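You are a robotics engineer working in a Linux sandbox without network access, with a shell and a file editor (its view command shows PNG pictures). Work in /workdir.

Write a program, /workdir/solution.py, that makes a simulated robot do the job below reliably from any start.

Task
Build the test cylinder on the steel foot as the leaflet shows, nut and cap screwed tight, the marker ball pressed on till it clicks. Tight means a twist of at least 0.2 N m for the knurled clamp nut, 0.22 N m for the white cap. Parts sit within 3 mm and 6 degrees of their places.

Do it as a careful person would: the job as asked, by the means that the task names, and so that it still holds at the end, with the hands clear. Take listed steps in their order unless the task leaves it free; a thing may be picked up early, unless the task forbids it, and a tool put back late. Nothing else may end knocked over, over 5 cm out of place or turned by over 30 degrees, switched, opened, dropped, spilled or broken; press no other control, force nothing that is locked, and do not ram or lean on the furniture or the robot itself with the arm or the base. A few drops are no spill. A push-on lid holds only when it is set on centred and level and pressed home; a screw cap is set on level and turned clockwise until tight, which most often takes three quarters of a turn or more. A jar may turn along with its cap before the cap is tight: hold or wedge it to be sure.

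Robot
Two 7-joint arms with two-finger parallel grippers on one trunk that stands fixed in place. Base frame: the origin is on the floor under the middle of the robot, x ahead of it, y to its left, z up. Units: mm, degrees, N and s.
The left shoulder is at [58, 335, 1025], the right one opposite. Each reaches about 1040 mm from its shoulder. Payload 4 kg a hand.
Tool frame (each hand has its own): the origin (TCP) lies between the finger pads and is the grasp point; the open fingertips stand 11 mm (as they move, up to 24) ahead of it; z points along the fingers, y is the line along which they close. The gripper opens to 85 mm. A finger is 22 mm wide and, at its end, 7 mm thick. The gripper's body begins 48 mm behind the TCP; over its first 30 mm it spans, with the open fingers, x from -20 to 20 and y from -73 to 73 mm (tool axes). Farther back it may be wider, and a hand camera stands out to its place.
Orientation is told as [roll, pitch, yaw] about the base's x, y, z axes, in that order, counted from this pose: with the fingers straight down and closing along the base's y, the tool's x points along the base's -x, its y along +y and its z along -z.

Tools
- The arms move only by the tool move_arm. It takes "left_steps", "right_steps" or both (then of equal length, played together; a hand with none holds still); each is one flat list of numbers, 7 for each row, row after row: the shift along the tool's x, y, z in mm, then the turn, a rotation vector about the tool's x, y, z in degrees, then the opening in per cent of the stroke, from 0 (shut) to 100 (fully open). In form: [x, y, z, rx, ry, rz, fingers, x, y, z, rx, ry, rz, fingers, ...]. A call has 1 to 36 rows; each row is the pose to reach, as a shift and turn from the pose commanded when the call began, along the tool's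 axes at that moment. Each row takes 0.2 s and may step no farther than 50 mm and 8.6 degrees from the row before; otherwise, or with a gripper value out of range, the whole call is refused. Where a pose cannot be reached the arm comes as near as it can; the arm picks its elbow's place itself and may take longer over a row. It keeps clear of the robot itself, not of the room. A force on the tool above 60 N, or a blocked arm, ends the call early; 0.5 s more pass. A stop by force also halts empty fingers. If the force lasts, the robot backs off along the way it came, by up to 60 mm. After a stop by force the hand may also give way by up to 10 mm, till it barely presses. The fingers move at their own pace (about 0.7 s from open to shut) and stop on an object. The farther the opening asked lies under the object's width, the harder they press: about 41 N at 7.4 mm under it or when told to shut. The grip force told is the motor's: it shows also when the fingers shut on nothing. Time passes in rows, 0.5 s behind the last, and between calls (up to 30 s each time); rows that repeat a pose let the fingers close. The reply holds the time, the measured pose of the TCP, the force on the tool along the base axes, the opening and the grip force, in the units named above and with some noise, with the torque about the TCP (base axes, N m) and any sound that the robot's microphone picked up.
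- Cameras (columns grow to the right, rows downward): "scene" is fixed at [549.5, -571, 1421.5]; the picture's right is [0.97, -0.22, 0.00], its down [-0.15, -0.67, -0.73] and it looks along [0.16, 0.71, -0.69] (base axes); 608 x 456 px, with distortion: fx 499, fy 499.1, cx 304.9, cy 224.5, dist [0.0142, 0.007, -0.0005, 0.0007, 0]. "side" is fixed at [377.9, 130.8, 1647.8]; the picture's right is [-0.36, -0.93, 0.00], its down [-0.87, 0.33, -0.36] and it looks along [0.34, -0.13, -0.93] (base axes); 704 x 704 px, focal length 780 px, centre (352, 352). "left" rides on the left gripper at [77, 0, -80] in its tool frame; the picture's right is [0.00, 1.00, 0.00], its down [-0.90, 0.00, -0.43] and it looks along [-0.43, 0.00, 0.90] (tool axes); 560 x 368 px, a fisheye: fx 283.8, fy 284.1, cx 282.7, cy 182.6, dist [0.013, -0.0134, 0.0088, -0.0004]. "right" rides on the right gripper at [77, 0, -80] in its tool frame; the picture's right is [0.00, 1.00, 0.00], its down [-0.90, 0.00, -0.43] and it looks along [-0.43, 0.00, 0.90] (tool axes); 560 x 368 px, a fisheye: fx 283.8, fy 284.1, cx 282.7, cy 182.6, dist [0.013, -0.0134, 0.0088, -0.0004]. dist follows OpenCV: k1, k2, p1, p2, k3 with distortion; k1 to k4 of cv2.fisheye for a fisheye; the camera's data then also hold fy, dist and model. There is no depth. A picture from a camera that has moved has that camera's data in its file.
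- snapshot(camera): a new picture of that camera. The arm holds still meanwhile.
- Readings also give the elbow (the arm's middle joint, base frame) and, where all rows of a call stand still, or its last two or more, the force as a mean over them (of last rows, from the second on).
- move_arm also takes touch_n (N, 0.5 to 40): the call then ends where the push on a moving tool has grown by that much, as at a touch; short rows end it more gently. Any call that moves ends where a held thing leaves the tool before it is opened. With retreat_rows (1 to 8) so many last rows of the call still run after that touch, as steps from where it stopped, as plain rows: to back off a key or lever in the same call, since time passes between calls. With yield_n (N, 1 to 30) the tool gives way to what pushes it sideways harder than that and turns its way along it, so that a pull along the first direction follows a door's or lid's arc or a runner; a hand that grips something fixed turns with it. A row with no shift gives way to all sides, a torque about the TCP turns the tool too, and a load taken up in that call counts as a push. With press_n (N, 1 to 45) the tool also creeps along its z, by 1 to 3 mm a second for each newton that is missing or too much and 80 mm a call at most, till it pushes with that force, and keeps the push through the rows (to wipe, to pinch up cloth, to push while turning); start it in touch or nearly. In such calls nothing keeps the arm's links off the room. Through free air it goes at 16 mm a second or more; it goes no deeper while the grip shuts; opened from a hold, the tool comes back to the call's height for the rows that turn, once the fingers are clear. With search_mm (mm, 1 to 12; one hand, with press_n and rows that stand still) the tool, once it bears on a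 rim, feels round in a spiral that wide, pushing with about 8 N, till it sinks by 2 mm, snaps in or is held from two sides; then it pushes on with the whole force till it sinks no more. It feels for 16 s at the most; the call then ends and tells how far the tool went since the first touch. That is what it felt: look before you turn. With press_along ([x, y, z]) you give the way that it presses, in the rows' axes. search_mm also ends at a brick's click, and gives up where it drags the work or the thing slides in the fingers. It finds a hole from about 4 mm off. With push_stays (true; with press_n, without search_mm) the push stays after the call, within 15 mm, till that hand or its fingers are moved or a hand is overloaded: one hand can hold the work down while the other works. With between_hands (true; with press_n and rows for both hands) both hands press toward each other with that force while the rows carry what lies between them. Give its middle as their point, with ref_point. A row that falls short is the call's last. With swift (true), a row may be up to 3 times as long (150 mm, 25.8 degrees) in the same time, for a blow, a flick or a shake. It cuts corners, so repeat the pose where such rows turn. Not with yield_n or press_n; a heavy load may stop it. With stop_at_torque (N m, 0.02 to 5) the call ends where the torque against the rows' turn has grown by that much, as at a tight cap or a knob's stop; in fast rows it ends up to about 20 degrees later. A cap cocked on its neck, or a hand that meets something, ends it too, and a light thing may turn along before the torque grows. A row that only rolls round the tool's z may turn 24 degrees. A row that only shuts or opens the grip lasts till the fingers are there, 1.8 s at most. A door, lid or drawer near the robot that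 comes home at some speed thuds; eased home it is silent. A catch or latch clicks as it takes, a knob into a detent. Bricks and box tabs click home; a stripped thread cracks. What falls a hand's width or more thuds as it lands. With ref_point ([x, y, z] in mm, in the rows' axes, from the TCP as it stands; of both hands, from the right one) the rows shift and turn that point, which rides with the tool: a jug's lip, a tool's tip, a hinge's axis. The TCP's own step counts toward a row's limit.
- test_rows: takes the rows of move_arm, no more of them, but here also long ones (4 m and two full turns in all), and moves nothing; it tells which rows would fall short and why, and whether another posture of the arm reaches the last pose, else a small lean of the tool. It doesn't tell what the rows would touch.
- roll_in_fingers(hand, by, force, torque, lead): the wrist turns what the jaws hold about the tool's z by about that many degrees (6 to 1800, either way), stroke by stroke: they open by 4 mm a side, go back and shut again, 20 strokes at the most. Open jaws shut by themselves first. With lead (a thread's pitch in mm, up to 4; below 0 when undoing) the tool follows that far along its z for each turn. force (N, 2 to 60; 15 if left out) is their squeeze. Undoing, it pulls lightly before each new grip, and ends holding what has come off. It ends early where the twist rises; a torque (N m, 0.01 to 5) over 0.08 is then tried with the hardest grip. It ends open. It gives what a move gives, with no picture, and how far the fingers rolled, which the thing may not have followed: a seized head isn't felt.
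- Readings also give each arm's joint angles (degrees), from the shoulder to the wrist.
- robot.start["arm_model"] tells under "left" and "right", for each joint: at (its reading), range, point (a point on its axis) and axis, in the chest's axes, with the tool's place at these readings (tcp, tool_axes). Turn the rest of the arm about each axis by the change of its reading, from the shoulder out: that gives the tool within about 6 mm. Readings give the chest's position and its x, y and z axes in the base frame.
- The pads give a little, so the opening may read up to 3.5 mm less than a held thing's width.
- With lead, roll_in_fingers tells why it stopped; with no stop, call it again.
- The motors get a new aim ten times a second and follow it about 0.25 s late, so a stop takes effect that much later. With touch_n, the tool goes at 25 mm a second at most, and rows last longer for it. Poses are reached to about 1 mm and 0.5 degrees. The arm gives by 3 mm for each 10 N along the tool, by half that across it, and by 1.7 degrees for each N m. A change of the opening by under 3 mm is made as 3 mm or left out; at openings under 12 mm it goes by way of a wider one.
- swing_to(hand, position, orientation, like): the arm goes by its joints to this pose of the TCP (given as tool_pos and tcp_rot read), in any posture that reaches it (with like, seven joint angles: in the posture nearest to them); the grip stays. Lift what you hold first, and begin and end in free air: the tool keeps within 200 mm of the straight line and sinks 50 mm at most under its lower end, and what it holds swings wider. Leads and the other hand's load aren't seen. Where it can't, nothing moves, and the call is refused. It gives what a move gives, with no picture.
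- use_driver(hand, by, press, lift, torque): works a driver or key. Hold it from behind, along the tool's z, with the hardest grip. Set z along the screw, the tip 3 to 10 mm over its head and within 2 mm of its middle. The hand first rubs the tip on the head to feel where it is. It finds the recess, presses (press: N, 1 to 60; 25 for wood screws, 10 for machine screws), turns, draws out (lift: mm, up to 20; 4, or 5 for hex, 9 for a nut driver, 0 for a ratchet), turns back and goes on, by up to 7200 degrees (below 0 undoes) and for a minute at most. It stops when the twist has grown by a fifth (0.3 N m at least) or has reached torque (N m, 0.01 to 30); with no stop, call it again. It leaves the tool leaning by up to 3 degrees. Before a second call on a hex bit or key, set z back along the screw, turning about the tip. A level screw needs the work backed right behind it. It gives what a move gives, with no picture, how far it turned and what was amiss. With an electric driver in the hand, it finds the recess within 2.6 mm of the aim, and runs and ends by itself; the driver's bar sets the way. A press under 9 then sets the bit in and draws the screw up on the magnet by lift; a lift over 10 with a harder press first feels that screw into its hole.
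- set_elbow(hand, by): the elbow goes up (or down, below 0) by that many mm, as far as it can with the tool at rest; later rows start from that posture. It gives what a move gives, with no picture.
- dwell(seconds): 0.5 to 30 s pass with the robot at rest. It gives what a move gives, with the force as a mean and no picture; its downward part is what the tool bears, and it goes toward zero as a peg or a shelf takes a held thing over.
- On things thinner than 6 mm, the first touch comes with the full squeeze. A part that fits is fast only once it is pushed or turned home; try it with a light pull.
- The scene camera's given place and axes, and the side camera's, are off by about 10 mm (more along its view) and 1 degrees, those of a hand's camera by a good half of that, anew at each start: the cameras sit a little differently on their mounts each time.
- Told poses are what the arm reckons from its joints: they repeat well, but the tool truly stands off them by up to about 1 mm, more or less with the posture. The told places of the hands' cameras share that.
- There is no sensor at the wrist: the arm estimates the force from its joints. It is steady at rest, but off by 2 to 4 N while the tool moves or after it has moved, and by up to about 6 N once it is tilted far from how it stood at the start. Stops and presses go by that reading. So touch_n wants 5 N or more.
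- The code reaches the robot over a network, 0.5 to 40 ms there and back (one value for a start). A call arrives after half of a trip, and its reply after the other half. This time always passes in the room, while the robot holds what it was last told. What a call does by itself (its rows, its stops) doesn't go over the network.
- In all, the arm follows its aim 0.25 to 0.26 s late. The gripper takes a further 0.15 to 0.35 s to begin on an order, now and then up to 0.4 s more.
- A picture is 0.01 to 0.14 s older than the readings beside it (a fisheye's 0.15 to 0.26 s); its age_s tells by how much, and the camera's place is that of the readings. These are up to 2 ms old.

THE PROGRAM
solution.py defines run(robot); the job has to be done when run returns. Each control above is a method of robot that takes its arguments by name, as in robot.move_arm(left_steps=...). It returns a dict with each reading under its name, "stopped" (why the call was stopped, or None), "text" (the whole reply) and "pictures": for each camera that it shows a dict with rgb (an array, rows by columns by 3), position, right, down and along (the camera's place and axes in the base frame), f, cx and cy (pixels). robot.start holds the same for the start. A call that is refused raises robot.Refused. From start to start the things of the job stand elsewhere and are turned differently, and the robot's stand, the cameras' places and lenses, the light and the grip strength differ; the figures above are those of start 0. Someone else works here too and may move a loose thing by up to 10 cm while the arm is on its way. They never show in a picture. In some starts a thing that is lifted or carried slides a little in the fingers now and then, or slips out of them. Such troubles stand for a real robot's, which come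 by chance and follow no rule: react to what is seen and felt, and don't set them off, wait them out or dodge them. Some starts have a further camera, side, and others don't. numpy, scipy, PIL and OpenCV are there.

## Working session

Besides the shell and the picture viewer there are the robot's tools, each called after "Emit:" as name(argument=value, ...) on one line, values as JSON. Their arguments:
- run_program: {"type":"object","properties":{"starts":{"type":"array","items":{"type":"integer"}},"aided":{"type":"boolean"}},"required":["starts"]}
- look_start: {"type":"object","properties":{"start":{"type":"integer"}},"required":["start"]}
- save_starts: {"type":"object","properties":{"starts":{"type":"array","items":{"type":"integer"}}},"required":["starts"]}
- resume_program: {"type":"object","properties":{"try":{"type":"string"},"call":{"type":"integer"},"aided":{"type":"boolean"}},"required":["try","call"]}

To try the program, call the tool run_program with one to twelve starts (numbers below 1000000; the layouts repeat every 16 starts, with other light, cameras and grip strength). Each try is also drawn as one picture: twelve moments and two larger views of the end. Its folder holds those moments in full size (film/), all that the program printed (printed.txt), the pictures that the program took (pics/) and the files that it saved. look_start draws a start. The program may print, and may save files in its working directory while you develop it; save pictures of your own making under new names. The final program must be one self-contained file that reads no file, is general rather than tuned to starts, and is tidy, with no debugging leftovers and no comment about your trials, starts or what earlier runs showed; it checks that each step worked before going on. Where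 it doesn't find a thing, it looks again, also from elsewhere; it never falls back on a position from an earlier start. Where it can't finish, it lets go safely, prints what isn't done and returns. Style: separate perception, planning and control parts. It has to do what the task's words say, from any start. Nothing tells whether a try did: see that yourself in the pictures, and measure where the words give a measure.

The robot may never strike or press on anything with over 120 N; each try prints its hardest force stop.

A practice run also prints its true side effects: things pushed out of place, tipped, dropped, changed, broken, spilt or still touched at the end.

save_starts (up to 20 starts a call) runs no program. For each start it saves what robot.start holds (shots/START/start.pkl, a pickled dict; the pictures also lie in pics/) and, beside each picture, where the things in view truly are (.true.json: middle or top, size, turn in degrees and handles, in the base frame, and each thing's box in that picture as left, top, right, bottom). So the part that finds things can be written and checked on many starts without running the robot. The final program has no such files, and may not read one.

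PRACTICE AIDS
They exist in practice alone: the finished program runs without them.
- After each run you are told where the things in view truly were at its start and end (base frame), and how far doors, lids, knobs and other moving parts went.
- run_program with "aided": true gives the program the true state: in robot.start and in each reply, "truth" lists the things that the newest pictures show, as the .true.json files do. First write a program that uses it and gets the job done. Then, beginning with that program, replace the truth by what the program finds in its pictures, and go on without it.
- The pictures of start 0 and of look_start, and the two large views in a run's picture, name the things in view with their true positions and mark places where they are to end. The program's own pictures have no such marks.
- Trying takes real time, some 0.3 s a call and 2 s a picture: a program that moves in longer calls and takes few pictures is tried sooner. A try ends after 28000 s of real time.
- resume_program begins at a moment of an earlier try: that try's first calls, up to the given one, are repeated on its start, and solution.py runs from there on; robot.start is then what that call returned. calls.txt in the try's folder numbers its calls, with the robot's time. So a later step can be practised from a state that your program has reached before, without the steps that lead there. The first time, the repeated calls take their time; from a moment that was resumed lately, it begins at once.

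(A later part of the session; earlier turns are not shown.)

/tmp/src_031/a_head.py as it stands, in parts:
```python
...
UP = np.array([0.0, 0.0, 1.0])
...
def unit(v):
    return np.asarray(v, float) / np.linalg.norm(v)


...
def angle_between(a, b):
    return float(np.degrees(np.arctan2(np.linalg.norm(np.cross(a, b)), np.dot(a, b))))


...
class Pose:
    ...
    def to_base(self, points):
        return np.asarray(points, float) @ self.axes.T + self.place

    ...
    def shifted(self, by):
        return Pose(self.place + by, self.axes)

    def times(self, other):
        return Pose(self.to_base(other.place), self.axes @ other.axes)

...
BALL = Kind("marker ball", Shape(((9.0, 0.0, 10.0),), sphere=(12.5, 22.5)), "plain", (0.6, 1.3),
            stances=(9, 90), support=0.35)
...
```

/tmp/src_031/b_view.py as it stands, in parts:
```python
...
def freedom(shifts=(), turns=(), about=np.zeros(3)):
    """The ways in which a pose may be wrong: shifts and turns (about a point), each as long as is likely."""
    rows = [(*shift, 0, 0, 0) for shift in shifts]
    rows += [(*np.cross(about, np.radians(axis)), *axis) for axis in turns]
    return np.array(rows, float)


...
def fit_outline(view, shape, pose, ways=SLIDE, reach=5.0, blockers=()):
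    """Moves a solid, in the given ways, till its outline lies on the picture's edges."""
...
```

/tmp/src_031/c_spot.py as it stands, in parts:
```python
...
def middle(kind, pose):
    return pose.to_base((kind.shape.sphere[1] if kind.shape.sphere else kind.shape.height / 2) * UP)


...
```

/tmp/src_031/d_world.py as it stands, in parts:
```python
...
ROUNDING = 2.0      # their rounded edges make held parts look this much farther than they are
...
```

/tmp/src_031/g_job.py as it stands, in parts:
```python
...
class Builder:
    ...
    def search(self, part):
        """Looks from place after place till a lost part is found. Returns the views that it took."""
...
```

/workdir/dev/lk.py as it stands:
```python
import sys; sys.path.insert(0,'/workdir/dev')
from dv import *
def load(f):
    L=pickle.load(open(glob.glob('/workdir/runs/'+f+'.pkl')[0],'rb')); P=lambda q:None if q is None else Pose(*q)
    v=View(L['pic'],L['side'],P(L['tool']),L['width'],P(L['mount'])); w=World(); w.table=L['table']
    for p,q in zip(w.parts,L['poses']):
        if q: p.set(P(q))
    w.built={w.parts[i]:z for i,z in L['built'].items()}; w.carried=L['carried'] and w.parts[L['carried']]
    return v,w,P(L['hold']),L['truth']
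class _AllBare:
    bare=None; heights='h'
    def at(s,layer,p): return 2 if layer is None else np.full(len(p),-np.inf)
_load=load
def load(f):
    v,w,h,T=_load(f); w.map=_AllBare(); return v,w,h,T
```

```bash
cd /workdir; awk '/^>mount marker/{p=1} p' runs/031_start306/log.txt | cut -c1-260 | sed -E 's/ T\[[^]]*\]//; s/ q\[[^]]*\]//' | grep -v "^>outline_of\|^>grasp_on" | head -95
```

```text
>mount marker ball
>pick marker ball
>approach marker ball
>park right
  #355 t=682.4  | r n23 [-594.   489.  -653.   -40.6  -27.9   77.9   77.6] p[464.2,-613.7,1000.6] r[0.0,10.1,145.1] F[0.2,-1.9,-0.4] w66.0 g0.0 ["right joints allow a turn about the tool's z of: [180.0, -230.0]
  #356 t=685.7  | l n13 [-127.2  485.5  113.5   -5.3   -9.    60.4   50.6] p[650.2,156.1,865.7] r[0.0,-0.1,154.6] F[-1.3,-0.7,-1.3] w43.1 g0.0 ["left joints allow a turn about the tool's z of: [190.0, -210.0]"]
  #357 snapshot left
    observe 0.1s steel:[672.5 440.7 816. ] err[-1.5  3.7 -1. ] marker:[642.2 159.7 751.2] err[ 0.2  1.7 -0.8]
  #358 t=687.2  | l n4 [-3.5  0.  63.9 -0.   0.  -0.9 50.6] p[646.2,157.8,801.2] r[0.0,-0.1,155.1] F[-1.0,-0.2,-1.1] w43.1 g0.1 ["left joints allow a turn about the tool's z of: [200.0, -210.0]"]
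  #359 snapshot left
    observe 0.1s marker:[641.8 159.5 751.2] err[-0.2  1.5 -0.8]
  #360 t=689.4 {'touch_n': 8.0} | l n8 [-0.2  0.4 35.8  0.   0.   0.3 50.6] p[646.2,157.8,765.2] r[0.0,-0.2,155.1] F[-0.7,-0.2,-0.4] w43.1 g0.0 ["left joints allow a turn about the tool's z of: [200.0, -210.0]"]
  #361 t=690.5  | l n1 [0. 0. 0. 0. 0. 0. 0.] p[646.1,157.8,766.1] r[0.0,-0.1,155.1] F[-0.8,0.5,-0.5] w24.8 g27.1 ["left joints allow a turn about the tool's z of: [200.0, -210.0]"]
  #362 t=691.5  | l n2 [ -0.1   0.  -60.    0.    0.    0.    0. ] p[646.0,157.9,826.2] r[0.0,-0.2,155.1] F[-0.1,0.2,-1.7] w24.8 g28.1 ["left joints allow a turn about the tool's z of: [200.0, -210.0]"]
>line_up marker ball
>carry 
  #363 t=694.6  | l n12 [-155.  -175.1    0.3   22.4   41.2  -54.3    0. ] p[579.5,382.2,826.2] r[-0.2,45.3,-147.6] F[-0.4,0.1,-0.8] w24.8 g27.8 ["left joints allow a turn about the tool's z of: [340.0, -200.0]
  #364 t=696.3  | l n6 [ 103.1    0.2 -103.    -0.1   -0.1    0.     0. ] p[578.7,381.6,971.8] r[0.2,45.0,-147.5] F[-0.4,0.6,-2.0] w24.8 g28.0 ["left joints allow a turn about the tool's z of: [280.0, -210.0]"]
  #365 snapshot left
    hold_in d[-4.5  0.2  1.6] a1.8 [582.8 383.9 954. ] err[-2.2  0.9 -6. ]
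    observe 0.0s steel:[673.2 438.9 816. ] err[-0.8  1.9 -1. ]
  #366 t=698.3  | l n7 [64.   1.7 72.1 -0.1 34.1 -0.1  0. ] p[661.2,431.4,965.1] r[1.6,79.1,-146.1] F[-0.9,1.4,-2.7] w24.8 g28.2 ["left joints allow a turn about the tool's z of: [330.0, -250.0]"]
  #367 t=699.4  | l n3 [-11.4  -0.1   2.3   0.    0.    0.    0. ] p[661.4,432.2,953.9] r[1.4,79.0,-146.4] F[0.4,1.4,-1.8] w24.8 g27.1 ["left joints allow a turn about the tool's z of: [330.0, -240.0]"]
  #368 snapshot left
    hold_in d[0.2 0.1 0.2] a0.0 [673.5 439.3 942. ] err[ 1.5  3.3 -5. ]
>press 
  #369 t=700.6  | l n3 [-7.1 -0.1  0.6  0.   0.   0.   0. ] p[660.9,430.8,947.2] r[1.5,79.0,-146.3] F[0.0,1.4,-2.0] w24.8 g27.4 ["left joints allow a turn about the tool's z of: [330.0, -240.0]"]
  #370 t=701.3  | l n1 [-2.  -0.   0.4  0.   0.   0.   0. ] p[660.9,430.7,945.0] r[1.5,79.0,-146.3] F[-0.1,2.1,-2.2] w24.8 g27.6 ["left joints allow a turn about the tool's z of: [330.0, -240.0]"]
  #371 t=702.0  | l n1 [-2.  -0.1  0.4  0.   0.   0.   0. ] p[661.3,432.0,942.9] r[1.4,79.0,-146.3] F[0.2,2.5,-2.2] w24.8 g27.9 ["left joints allow a turn about the tool's z of: [330.0, -240.0]"]
  #372 t=702.8  | l n1 [-2.2  0.8 -0.6  0.   0.   0.   0. ] p[660.6,430.2,941.1] r[1.4,79.1,-146.3] F[0.2,2.8,-0.8] w24.8 g27.7 ["left joints allow a turn about the tool's z of: [330.0, -240.0]"]
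  #373 t=703.5  | l n1 [-1.9 -0.4  0.9  0.   0.   0.   0. ] p[660.8,430.4,941.1] r[1.8,79.2,-146.0] F[-1.3,1.2,2.3] w24.8 g28.0 ["left joints allow a turn about the tool's z of: [330.0, -240.0]"]
  #374 t=704.2  | l n1 [-1.9 -0.3  0.7  0.   0.   0.   0. ] p[660.6,430.6,941.1] r[2.5,79.4,-145.4] F[-0.8,0.6,5.3] w24.8 g27.5 ["left joints allow a turn about the tool's z of: [330.0, -240.0]"]
  #375 t=704.9  | l n1 [-1.9 -0.   0.7  0.   0.   0.   0. ] p[661.1,430.6,941.2] r[2.9,79.6,-144.9] F[-1.9,0.7,8.4] w24.8 g27.8 ["left joints allow a turn about the tool's z of: [330.0, -240.0]"]
  #376 t=705.6  | l n1 [-2.  -0.3  0.3  0.   0.   0.   0. ] p[661.1,431.0,941.2] r[3.5,79.9,-144.4] F[-1.5,-0.2,11.2] w24.8 g27.5 ["left joints allow a turn about the tool's z of: [330.0, -240.0]"]
  #377 t=706.4  | l n1 [-2.   0.1  0.1  0.   0.   0.   0. ] p[660.7,430.6,941.1] r[3.8,80.1,-144.0] F[-2.1,-0.3,13.6] w24.8 g28.1 ["left joints allow a turn about the tool's z of: [330.0, -240.0]"]
  #378 t=707.1  | l n1 [-1.9 -0.1  0.7  0.   0.   0.   0. ] p[661.9,430.4,940.6] r[4.1,80.3,-143.8] F[-2.3,-0.6,15.7] w24.8 g27.6 ["left joints allow a turn about the tool's z of: [330.0, -240.0]"]
  #379 t=707.8  | l n1 [-2.1 -0.9 -0.2  0.   0.   0.   0. ] p[660.1,432.5,932.8] r[2.6,79.9,-145.2] F[-1.3,0.6,8.9] w24.8 g28.1 ["left joints allow a turn about the tool's z of: [330.0, -240.0]"]
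  #380 t=708.7  | l n1 [ 5.8 -0.2 -0.6  0.   0.   0.   0. ] p[660.2,432.7,932.7] r[1.4,79.0,-146.3] F[-1.5,0.7,-1.3] w24.8 g27.7 ["left joints allow a turn about the tool's z of: [330.0, -240.0]"]
<press TROUBLE it slid off the stud
<mount TROUBLE it slid off the stud
>let_go
  #381 t=709.6  | l n2 [37.1  0.1 -7.2  0.   0.   0.   0. ] p[659.6,432.8,970.8] r[1.5,79.0,-146.3] F[-0.5,1.6,-2.3] w24.8 g27.0 ["left joints allow a turn about the tool's z of: [330.0, -240.0]"]
>set_down 
  #382 t=715.5  | l n23 [-186.8  222.3 -126.   -32.8  -75.8   41.5    0. ] p[646.3,158.7,812.5] r[-0.2,-1.8,163.7] F[-0.2,-0.5,-2.1] w24.8 g27.6 ["left joints allow a turn about the tool's z of: [200.0, -200.0]"]
  #383 t=718.0 {'touch_n': 7.0} | l n12 [ 0.7  0.1 59.3 -0.1 -0.   0.1  0. ] p[645.2,158.7,773.6] r[-0.2,-1.8,163.7] F[-0.4,-0.2,1.0] w24.8 g27.5 STOP<stopped in row 10 (left hand): the force on the tool changed by a
>release
  #384 t=719.1  | l n1 [ 0.   0.   0.   0.   0.   0.  48.2] p[645.2,158.8,773.6] r[-0.2,-1.8,163.7] F[-0.5,-0.4,0.2] w40.9 g0.1 ["left joints allow a turn about the tool's z of: [200.0, -210.0]"]
  #385 t=721.2  | l n4 [ -3.3   0.1 -99.9   0.    0.    0.   48.2] p[644.6,158.8,872.5] r[-0.2,-1.8,163.7] F[-0.3,0.9,-1.3] w40.9 g0.0 ["left joints allow a turn about the tool's z of: [200.0, -200.0]"]
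>mount marker ball
>pick marker ball
>approach marker ball
  #386 t=722.1  | l n2 [-3.9  0.4  7.4 -0.   1.9  0.1 50.6] p[640.6,160.2,865.2] r[0.1,0.0,163.2] F[0.1,0.0,-0.6] w44.0 g0.1 ["left joints allow a turn about the tool's z of: [200.0, -200.0]"]
  #387 snapshot left
    observe 0.3s marker:[651.8 155.7 751.2] err[-0.2  1.7 -0.8] MOVED
  #388 t=723.6  | l n3 [16.7  1.8 -0.1  0.  -0.  12.7 50.6] p[656.0,153.4,865.6] r[0.1,0.1,150.8] F[-0.4,-0.1,-0.6] w44.0 g0.0 ["left joints allow a turn about the tool's z of: [180.0, -210.0]"]
  #389 snapshot left
    observe 0.1s steel:[672.2 439.7 816. ] err[-1.8  1.7 -1. ] marker:[651.3 154.6 751.2] err[-0.7  0.6 -0.8]
  #390 t=725.1  | l n4 [ 0.1  1.2 64.   0.  -0.   0.2 50.6] p[655.2,152.4,801.4] r[0.1,0.1,150.4] F[-1.1,-0.1,-0.8] w44.0 g0.0 ["left joints allow a turn about the tool's z of: [190.0, -220.0]"]
  #391 snapshot left
    observe 0.1s steel:[672.3 438.2 816. ] err[-1.7  0.2 -1. ] marker:[651.  155.5 751.2] err[-1.   1.5 -0.8]
  #392 t=727.3 {'touch_n': 8.0} | l n8 [-0.6 -0.7 35.9  0.  -0.   0.3 50.6] p[655.6,153.1,765.8] r[0.1,0.0,150.4] F[0.0,0.8,-0.6] w44.0 g0.0 ["left joints allow a turn about the tool's z of: [190.0, -220.0]"]
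  #393 t=728.6  | l n1 [0. 0. 0. 0. 0. 0. 0.] p[655.5,153.1,765.6] r[0.1,0.0,150.4] F[-0.2,0.8,-0.5] w24.8 g27.6 ["left joints allow a turn about the tool's z of: [190.0, -220.0]"]
  #394 t=729.5  | l n2 [  0.   0. -60.   0.   0.   0.   0.] p[655.0,153.6,826.1] r[0.1,0.1,150.4] F[0.4,-1.7,-2.2] w24.8 g27.6 ["left joints allow a turn about the tool's z of: [190.0, -220.0]"]
>line_up marker ball
>carry 
  #395 t=732.5  | l n12 [-178.4 -158.9   -0.2   24.3   40.5  -58.5    0. ] p[579.3,379.8,826.1] r[-0.5,45.0,-148.4] F[-0.3,0.3,-1.3] w24.8 g27.8 ["left joints allow a turn about the tool's z of: [340.0, -240.0]"
  #396 t=734.2  | l n6 [ 103.    -0.3 -103.2   -0.    -0.    -0.1    0. ] p[579.5,379.3,971.9] r[-0.2,45.0,-148.0] F[-0.1,0.7,-0.5] w24.8 g27.4 ["left joints allow a turn about the tool's z of: [280.0, -210.0]"]
  #397 snapshot left
    hold_in d[-0.6  0.2 -0.5] a0.0 [584.5 382.2 958.1] err[-1.5  1.2 -1.9]
    observe 0.0s steel:[673.1 439.5 816. ] err[-0.9  1.5 -1. ]
  #398 t=736.2  | l n7 [62.5 -1.1 76.8 -0.1 36.  -0.3  0. ] p[662.9,433.2,962.1] r[4.2,81.0,-143.7] F[-0.8,2.5,-1.2] w24.8 g27.9 ["left joints allow a turn about the tool's z of: [330.0, -240.0]"]
  #399 t=737.5  | l n4 [-12.   -0.1   1.6   0.   -0.    0.1   0. ] p[661.8,433.1,950.1] r[0.9,81.0,-146.9] F[0.6,1.8,0.2] w24.8 g27.4 ["left joints allow a turn about the tool's z of: [330.0, -240.0]"]
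  #400 snapshot left
    hold_in d[-0. -0. -0.] a0.0 [672.7 439.7 942.3] err[-0.3  1.7 -0.7]
>press 
  #401 t=738.7  | l n3 [-7.   0.1  0.7 -0.  -0.  -0.   0. ] p[661.7,432.7,942.5] r[0.9,81.0,-146.9] F[0.6,2.9,0.5] w24.8 g27.6 ["left joints allow a turn about the tool's z of: [330.0, -240.0]"]
  #402 t=739.4  | l n1 [-2.  -0.   0.3  0.   0.   0.   0. ] p[661.6,432.7,941.2] r[0.9,81.0,-147.0] F[0.6,2.8,0.2] w24.8 g27.8 ["left joints allow a turn about the tool's z of: [330.0, -240.0]"]
  #403 t=740.2  | l n1 [-2.   0.   0.4  0.   0.   0.   0. ] p[662.0,432.7,939.8] r[1.1,81.1,-146.8] F[0.6,3.3,0.6] w24.8 g28.1 ["left joints allow a turn about the tool's z of: [330.0, -240.0]"]
  #404 t=740.9  | l n1 [-2.  -0.2  0.1  0.   0.   0.   0. ] p[662.1,432.8,936.1] r[0.9,81.1,-146.9] F[0.8,3.1,-1.3] w24.8 g27.5 ["left joints allow a turn about the tool's z of: [330.0, -240.0]"]
  #405 t=741.6  | l n1 [-2.  -0.1 -0.1  0.   0.   0.   0. ] p[661.3,432.5,935.3] r[1.2,81.2,-146.6] F[0.9,2.9,-0.5] w24.8 g27.4 ["left joints allow a turn about the tool's z of: [330.0, -240.0]"]
  #406 t=742.3  | l n1 [-1.9  0.   0.8  0.   0.   0.   0. ] p[662.0,432.8,934.4] r[1.3,81.2,-146.5] F[0.4,3.3,1.7] w24.8 g28.1 ["left joints allow a turn about the tool's z of: [330.0, -240.0]"]
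  #407 t=743.0  | l n1 [-2.  -0.1  0.   0.   0.   0.   0. ] p[662.1,432.9,934.3] r[1.8,81.3,-146.0] F[-0.5,2.8,3.9] w24.8 g27.6 ["left joints allow a turn about the tool's z of: [330.0, -240.0]"]
  #408 t=743.8  | l n1 [-2.  -0.1 -0.1  0.   0.   0.   0. ] p[661.8,432.8,934.2] r[2.8,81.6,-145.0] F[1.4,3.4,6.7] w24.8 g27.8 ["left joints allow a turn about the tool's z of: [330.0, -240.0]"]
  #409 t=744.5  | l n1 [-2.   0.   0.2  0.   0.   0.   0. ] p[661.8,432.8,934.1] r[3.5,81.8,-144.3] F[1.4,3.3,9.7] w24.8 g27.7 ["left joints allow a turn about the tool's z of: [330.0, -240.0]"]
  #410 t=745.2  | l n1 [-2.   0.   0.2  0.   0.   0.   0. ] p[661.8,432.9,933.9] r[4.3,82.1,-143.5] F[0.6,2.9,12.6] w24.8 g28.1 ["left joints allow a turn about the tool's z of: [330.0, -240.0]"]
  #411 t=745.9  | l n1 [-2.   0.1  0.1  0.   0.   0.   0. ] p[662.3,432.8,932.9] r[3.7,82.2,-144.1] F[1.3,3.1,14.6] w24.8 g28.3 ["left joints allow a turn about the tool's z of: [330.0, -240.0]", 'heard: snap'
  #412 t=746.6  | l n1 [10.3  0.3  0.3  0.   0.   0.   0. ] p[662.5,432.8,933.2] r[1.7,81.1,-146.1] F[0.7,3.1,0.2] w24.8 g27.7 ["left joints allow a turn about the tool's z of: [330.0, -240.0]"]
>release
  #413 t=748.0  | l n1 [ 0.   0.   0.   0.   0.   0.  48.2] p[662.4,432.7,932.9] r[1.7,81.1,-146.1] F[0.2,2.7,-1.0] w40.9 g0.0 ["left joints allow a turn about the tool's z of: [330.0, -240.0]"]
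  #414 t=748.9  | l n2 [40.1  0.2 -6.4  0.   0.   0.  48.2] p[661.9,432.9,974.0] r[1.4,81.0,-146.4] F[-0.3,1.3,-0.8] w40.9 g0.0 ["left joints allow a turn about the tool's z of: [330.0, -240.0]"]
>inspect marker ball 
  #415 t=751.0  | l n8 [  1.2   0.3 -63.2   0.2 -36.    0.2  58.8] p[609.9,399.2,984.9] r[0.0,45.2,-147.6] F[0.8,1.2,-1.3] w49.9 g0.0 ["left joints allow a turn about the tool's z of: [270.0, -210.0]"]
  #416 snapshot left
    observe 0.0s steel:[673.3 439.1 816. ] err[-0.7  1.1 -1. ]
    find_on_foot 0.0s over seat 0.4 [673.2 439.2 926.4] err[-0.8  1.2 -0.6]
```

```bash
cd /workdir; python3 - <<'E'
import pickle,glob,re,numpy as np
S=pickle.load(open(glob.glob('runs/031_start307/state*_1.pkl')[0],'rb')); print(S['start']['arm_model']['left']['range'])
for d in sorted(glob.glob('runs/01[589]*')+glob.glob('runs/02[47]*')+glob.glob('runs/031*')):
    step=None; part=None; seen={}
    for l in open(d+'/log.txt'):
        if l.startswith('>') and not l.startswith(('>outline_of','>grasp_on')):
            w=l[1:].split(); step=w[0]
            if step in('mount','tighten'): part=' '.join(w[1:])
        elif l.startswith('  #') and 'q[' in l:
            seg=l.split(' | ')[1:]
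            for s in seg:
                if re.match(r'[lr] n0 ',s): continue
                q=np.array(re.search(r'q\[([^\]]*)\]',s).group(1).split(),int)
                if step in('lower','press','line_up','carry','hold_foot','approach','pick','straddle','inspect') and (abs(q[[0,2,4,6]]).max()>165 or abs(q[1])>105 or abs(q[5])>112 or abs(q[3])>135):
                    seen[(part,step)]=q
    for k,q in seen.items(): print(d[5:],*k,q)
E
```

```text
[[-175.0, 175.0], [-126.0, 126.0], [-175.0, 175.0], [2.0, 145.0], [-175.0, 175.0], [-117.0, 117.0], [-175.0, 175.0]]
018_start0 white cap carry [  52   57   67  136 -131   64  120]
018_start10 knurled clamp nut hold_foot [  60   72   42  108 -169   56  134]
018_start10 white cap hold_foot [  58   70   38  108 -170   55  138]
019_start12 knurled clamp nut hold_foot [  68   75   49  115 -169   63  126]
019_start12 white cap hold_foot [  70   77   52  116 -169   64  123]
024_start18 white cap approach [  -5   49   12  126 -122   49  167]
024_start18 white cap carry [ -22   19  -22   75 -170  -62  174]
024_start24 white cap hold_foot [  13   71  -35  111  173   59 -142]
024_start25 white cap hold_foot [  21   78  -45   91  166   44 -125]
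024_start25 marker ball approach [  82   83  114   82   92  -87 -175]
031_start302 blue logger carry [ -17   19  -23   75 -169  -63  173]
031_start302 white cap carry [  45   54   62  136 -143   46  112]
031_start302 marker ball carry [ -42   48   -4  125 -120   75  175]
031_start302 marker ball press [ -38   50    2  125 -121   80  176]
031_start304 white cap carry [  51   56   65  136 -132   64  122]
031_start306 white cap approach [  -6   49   10  126 -123   48  168]
031_start307 knurled clamp nut hold_foot [  73   77   52  116 -169   65  123]
031_start307 white cap hold_foot [  74   78   53  117 -169   64  122]
031_start307 marker ball carry [  72   59   51  127 -176   76  137]
031_start307 marker ball press [  84  119  110  127 -176   79   55]
031_start308 black spacer approach [  -9   19  -20   75 -171  -62  174]
031_start308 white cap hold_foot [  16   76  -45  106  169   56 -129]
```

```bash
cd /workdir; python3 - <<'E'
import glob,re,numpy as np,collections
A=collections.defaultdict(list)
for d in sorted(glob.glob('runs/02[47]*')+glob.glob('runs/031*')):
    for l in open(d+'/log.txt'):
        if l.startswith('>mount'): part=l[7:].strip()
        if 'snapshot' in l: n=l.split()[0]
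        if 'hold_in' in l:
            m=re.search(r'd\[([^\]]*)\] a([\d.]+) .*err\[([^\]]*)\]',l)
            if not m: print(d[5:],n,part,l.strip()); continue
            dd=np.array(m.group(1).split(),float); e=np.array(m.group(3).split(),float); a=float(m.group(2))
            A[part].append(e[2])
            if np.linalg.norm(dd)>2.5 or a>2 or abs(e[2]+1)>2.6 or np.hypot(*e[:2])>3.2: print(d[5:],n,part,dd,a,'err',e)
for k,v in A.items(): print(k,len(v),np.percentile(v,[5,50,95]).round(1))
E
```

```text
024_start17 #141 brass weight [-0.1  0.  -0. ] 0.0 err [ -0.3  -0.5 135.6]
024_start18 #135 brass weight [-0. -0.  0.] 0.0 err [-1.000e-01  2.000e-01  1.364e+02]
024_start18 #154 knurled clamp nut [-1.7 -0.3  2.2] 0.8 err [-0.   0.4 -2.6]
024_start21 #143 knurled clamp nut [-2.4 -0.4  3.4] 0.4 err [ 0.2  1.  -4. ]
024_start25 #309 marker ball [-1.2 -0.3 -1. ] 0.0 err [ 1.6 -0.2 -4.2]
027_start114 #250 wooden sleeve [-1.1  0.8 -0.8] 0.0 err [-3.9 -1.1  0.7]
027_start114 #253 wooden sleeve [-0.  0.  0.] 0.0 err [-4.3 -1.9  0.6]
031_start300 #88 blue logger [-2.6  0.1  4.1] 1.3 err [-0.  -0.3  0.9]
031_start301 #132 brass weight [-0. -0. -0.] 0.0 err [ 1.000e-01 -5.000e-01  1.357e+02]
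031_start301 #251 white cap [-4.5  0.   5. ] 1.4 err [ 0.4  0.5 -1.4]
031_start305 #149 knurled clamp nut [-3.  -0.5  3.4] 0.8 err [ 0.4  0.8 -4.4]
031_start306 #136 brass weight [-0.  0. -0.] 0.0 err [ -1.7   0.4 134.5]
031_start306 #155 knurled clamp nut [-6.3 -0.3  5.4] 0.5 err [-1.4  1.6 -9.7]
031_start306 #295 white cap [-3.8  0.5  8. ] 1.3 err [-1.4  0.9  0.1]
031_start306 #365 marker ball [-4.5  0.2  1.6] 1.8 err [-2.2  0.9 -6. ]
031_start306 #368 marker ball [0.2 0.1 0.2] 0.0 err [ 1.5  3.3 -5. ]
031_start308 #144 brass weight [-0.1  0.2 -0. ] 0.0 err [ -0.3  -0.3 135.8]
031_start309 #124 brass weight [-0.1 -0.  -0. ] 0.0 err [  0.3  -1.6 136.1]
031_start310 #145 knurled clamp nut [-5.6 -0.7  4.8] 1.8 err [-1.6  0.5 -7.9]
031_start310 #217 wooden sleeve [-5.5  0.1  3.3] 0.6 err [-0.9 -0.1  0.3]
031_start311 #141 brass weight [-0.  0. -0.] 0.0 err [  0.4   0.5 135.6]
brass weight 88 [-1.000e+00  1.000e-01  1.356e+02]
white spacer 44 [-1.  -0.1  1.1]
red damper 44 [-1.1 -0.   1.1]
blue logger 44 [-1.   0.   0.9]
black spacer 44 [-0.8  0.1  0.9]
knurled clamp nut 44 [-4.3 -0.3  0.8]
wooden sleeve 44 [-0.8  0.1  1.3]
white cap 44 [-1.  -0.1  0.7]
marker ball 46 [-4.  -0.8  0.4]
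```

```bash
cd /workdir; cat > /tmp/hs.py <<'E'
import sys; sys.path.insert(0,'/workdir/dev')
from lk import *
from multiprocessing import Pool
def one(d):
    out=[]; prev=None
    for f in sorted(glob.glob(d+'/look*.pkl')):
        L=pickle.load(open(f,'rb'))
        first=L['carried'] and L['carried']!=prev; prev=L['carried']
        if not first: continue
        v,w,hold,T=load(f[14:-4]); kind=w.carried.kind
        x, y, z = v.tool.axes.T
        pose = v.tool.times(hold)
        sight = unit(middle(kind, pose) - v.camera.place)
        still = fit_outline(v, kind.shape, pose, freedom([2 * np.cross(y, sight), y, 0.1 * sight]), 4.0)
        ways = freedom([6 * x, y, 6 * z], [10 * y, 3 * z], middle(kind, pose))
        slid = max((fit_outline(v, kind.shape, pose.shifted(depth * sight), ways, reach) for depth, reach in ((0, 4.0), (0, 16.0), (10, 16.0))), key=lambda fit: fit.support)
        slid.pose = slid.pose.shifted(-ROUNDING * sight)
        shift = middle(kind, slid.pose) - middle(kind, still.pose)
        c=lambda p:p.to_base((kind.shape.height / 2 if kind is not BALL else 17.5) * UP)
        t=[np.array(t['centre']) for t in T or [] if t['name']==kind.name and np.linalg.norm(c(pose)-t['centre'])<30]
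        if not t: continue
        es,el=c(still.pose)-t[0],c(slid.pose)-t[0]
        has=np.linalg.norm(shift) > 2.5 or angle_between(slid.pose.axes[:, 2], pose.axes[:, 2]) > 3
        if (has and slid.support>still.support+0.02 and shift@sight>-1.5) or np.linalg.norm(es)>3.5: out.append(f'{kind.name[:14]:14} {f[14:-4]:22} still {still.support:.2f} e{np.linalg.norm(es):.1f} slid {slid.support:.2f} e{np.linalg.norm(el):.1f} gain {slid.support-still.support:.2f} along {shift@sight:.1f} across {shift@np.cross(y,sight):.1f} ang {angle_between(slid.pose.axes[:, 2], pose.axes[:, 2]):.1f}')
    return out
with Pool(2) as P:
    print(*sorted(sum(P.map(one,sorted(glob.glob('/workdir/runs/01[589]*')+glob.glob('/workdir/runs/02[47]*')+glob.glob('/workdir/runs/031*'))),[])),sep='\n')
E
python3 /tmp/hs.py
```

```text
blue logger    031_start300/look088   still 0.49 e5.7 slid 1.00 e1.0 gain 0.51 along 4.7 across -0.8 ang 1.3
knurled clamp  031_start305/look146   still 0.62 e0.4 slid 0.66 e4.9 gain 0.04 along 4.7 across -0.3 ang 2.9
marker ball    024_start25/look306    still 0.55 e3.3 slid 0.60 e9.1 gain 0.05 along 5.6 across -1.6 ang 1.2
marker ball    031_start306/look365   still 0.53 e2.8 slid 0.62 e6.4 gain 0.09 along 3.7 across -1.2 ang 1.8
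white cap      018_start4/look249     still 0.31 e5.8 slid 0.61 e1.6 gain 0.30 along 7.1 across -1.7 ang 3.1
white cap      031_start301/look251   still 0.43 e5.5 slid 0.70 e1.5 gain 0.28 along 6.7 across 1.9 ang 1.4
white cap      031_start306/look295   still 0.34 e9.5 slid 0.94 e1.6 gain 0.60 along 8.5 across 2.3 ang 1.3
wooden sleeve  027_start114/look250   still 0.60 e4.1 slid 0.62 e4.0 gain 0.02 along -1.1 across 0.6 ang 0.7
wooden sleeve  031_start310/look217   still 0.51 e6.7 slid 0.97 e1.0 gain 0.46 along 6.2 across 0.4 ang 0.6
```

```bash
cd /workdir; sed -i "s/if not first: continue/if first or not L['carried']: continue/" /tmp/hs.py; python3 /tmp/hs.py; sed -n '/^>tighten white cap/,/^>straddle/p' runs/031_start307/log.txt | cut -c1-250 | sed -E 's/ T\[[^]]*\]//; s/\["left joints.*//' | grep -v "^>outline_of\|^>grasp_on"; for r in 018_start3; do awk '/^>mount marker/{p=1} p' runs/$r/log.txt | cut -c1-230 | sed -E 's/ T\[[^]]*\]//; s/\["(left|right) joints.*//' | grep "  #" | head -16; done
```

```text
knurled clamp  018_start0/look146     still 0.67 e2.7 slid 0.78 e4.8 gain 0.11 along 3.7 across -0.3 ang 0.9
knurled clamp  024_start18/look154    still 0.74 e0.4 slid 0.83 e2.7 gain 0.09 along 2.8 across 0.1 ang 0.8
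knurled clamp  024_start21/look143    still 0.74 e0.6 slid 0.81 e4.1 gain 0.07 along 4.2 across 0.3 ang 0.4
knurled clamp  031_start305/look149   still 0.75 e0.4 slid 0.83 e4.5 gain 0.07 along 4.5 across 0.0 ang 0.8
knurled clamp  031_start306/look155   still 0.70 e1.8 slid 0.77 e9.9 gain 0.06 along 8.2 across -1.2 ang 0.5
knurled clamp  031_start310/look145   still 0.61 e1.9 slid 0.76 e8.1 gain 0.14 along 7.3 across -0.1 ang 1.8
marker ball    024_start25/look309    still 0.62 e4.5 slid 0.67 e2.9 gain 0.04 along -2.4 across -0.0 ang 0.8
marker ball    031_start306/look368   still 0.58 e6.2 slid 0.62 e2.3 gain 0.05 along -4.7 across 0.1 ang 1.1
wooden sleeve  027_start114/look253   still 0.61 e4.8 slid 0.62 e4.3 gain 0.02 along -1.1 across 0.9 ang 0.9
>tighten white cap
>hold_foot left
  #268 t=474.2  | l n5 [23.5 -0.5 21.6  0.  17.   0.  77.6] p[555.0,-50.5,962.5] r[0.2,62.1,142.3] F[-0.9,3.3,-0.2] w65.2 g0.1 q[  81   46   66  125 -142   51  120] 
  #269 snapshot left
    observe 0.0s steel:[588.1 -76.8 816.1] err[-1.9  2.2 -0.9]
  #270 t=475.6  | l n4 [-61.7   0.4  55.   -0.   -0.    0.   77.6] p[570.6,-62.1,881.4] r[0.2,62.1,142.4] F[-1.6,1.1,-0.7] w65.2 g0.1 q[  77   60   61  123 -154   59  120] 
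  #271 t=476.9  | l n4 [-70.5   0.2  37.4  -0.   -0.    0.   77.6] p[570.1,-62.4,801.6] r[0.2,62.1,142.4] F[0.2,0.8,0.9] w65.2 g0.1 q[  75   72   55  122 -165   66  122] 
  #272 t=477.8  | l n2 [-1.2  0.1 18.8 -0.  -0.   0.  77.6] p[582.2,-72.5,791.6] r[-0.6,61.9,141.5] F[-2.9,0.4,-0.2] w65.2 g0.0 q[  74   74   55  118 -165   63  122] 
  #273 t=479.5 {'touch_n': 8.0} | l n6 [-26.4  -0.   14.1  -0.    0.   -0.1  77.6] p[582.6,-72.7,762.5] r[-0.6,61.9,141.6] F[-1.9,0.5,0.7] w65.2 g0.1 q[  74   78   53  116 -169   64  122] 
  #274 t=481.1  | l n1 [0. 0. 0. 0. 0. 0. 0.] p[583.0,-72.0,762.5] r[-0.7,61.9,141.6] F[-1.0,1.4,-0.2] w51.6 g25.0 q[  74   78   53  117 -169   64  122] 
>straddle white cap
  #297 t=544.9  | l n13 [ -20.1 -130.2  110.2  -15.4  -43.2   36.9   50.6] p[663.1,30.1,865.6] r[0.0,-0.1,102.9] F[0.2,0.2,-0.7] w42.9 g0.0 q[28 60  6 41 -5 79 53] 
  #298 snapshot left
  #299 t=546.2  | l n4 [ 0.7  1.  63.8 -0.   0.  -1.1 50.6] p[661.5,29.9,801.6] r[0.0,-0.2,103.9] F[-1.0,0.1,-0.2] w42.9 g0.1 q[29 63  7 46 -7 71 53] 
  #300 snapshot left
  #301 t=548.4 {'touch_n': 8.0} | l n8 [-0.5 -0.2 35.9  0.   0.1  0.4 50.6] p[661.9,30.1,766.0] r[0.1,-0.2,103.9] F[-0.8,0.8,0.9] w42.9 g0.2 q[29 66  7 47 -7 68 53] 
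  #302 t=550.2  | l n1 [0. 0. 0. 0. 0. 0. 0.] p[662.0,30.2,766.1] r[0.0,-0.2,103.9] F[-0.9,0.9,0.9] w24.9 g45.3 q[29 66  7 47 -7 68 53] 
  #303 t=551.1  | l n2 [ -0.1   0.  -60.    0.    0.    0.    0. ] p[661.4,31.5,825.9] r[0.1,-0.2,103.9] F[0.4,0.6,0.1] w24.9 g44.9 q[29 62  7 45 -6 74 52] 
  #304 t=553.8  | l n10 [-19.   72.9   0.1  15.   43.4 -36.3   0. ] p[586.3,31.6,826.4] r[0.1,45.4,141.9] F[-0.1,1.9,0.3] w24.9 g45.1 q[ -1  49 -37 117 -23 -27  49] 
  #305 t=555.5  | l n6 [ 103.5    0.  -103.     0.1   -0.1   -0.     0. ] p[586.4,31.3,972.6] r[0.0,45.1,142.1] F[0.2,1.6,0.3] w24.9 g44.8 q[ 10  25 -20 111 -36   2  48] 
  #306 snapshot left
  #307 t=557.8  | l n7 [34.  83.9 48.6 -0.1 35.8 -0.2  0. ] p[581.2,-69.9,962.6] r[2.2,81.0,144.2] F[-0.2,0.9,2.4] w24.9 g45.0 q[  6  57 -44 124  -3 -72  36] 
  #308 t=559.1  | l n4 [-12.    0.2   2.    0.   -0.1   0.    0. ] p[581.2,-70.6,949.2] r[1.9,80.9,144.0] F[0.5,1.2,1.5] w24.9 g44.7 q[  7  59 -43 124  -2 -74  36] 
  #309 snapshot left
  #310 t=560.3  | l n3 [-6.8 -0.6  0.6 -0.  -0.   0.   0. ] p[581.0,-69.7,942.3] r[2.1,80.9,144.2] F[0.2,0.7,2.1] w24.9 g45.1 q[  7  60 -43 124  -1 -74  36] 
  #311 t=561.0  | l n1 [-2.  -0.   0.3  0.   0.   0.   0. ] p[581.1,-69.9,940.6] r[2.0,80.9,144.1] F[-1.1,0.7,2.3] w24.9 g44.5 q[  7  60 -43 124  -1 -75  36] 
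  #312 t=561.7  | l n1 [-2.  -0.1  0.1  0.   0.   0.   0. ] p[581.2,-70.2,939.2] r[2.0,81.0,144.1] F[-0.2,-0.1,2.6] w24.9 g45.2 q[  7  60 -42 124   0 -75  36] 
```

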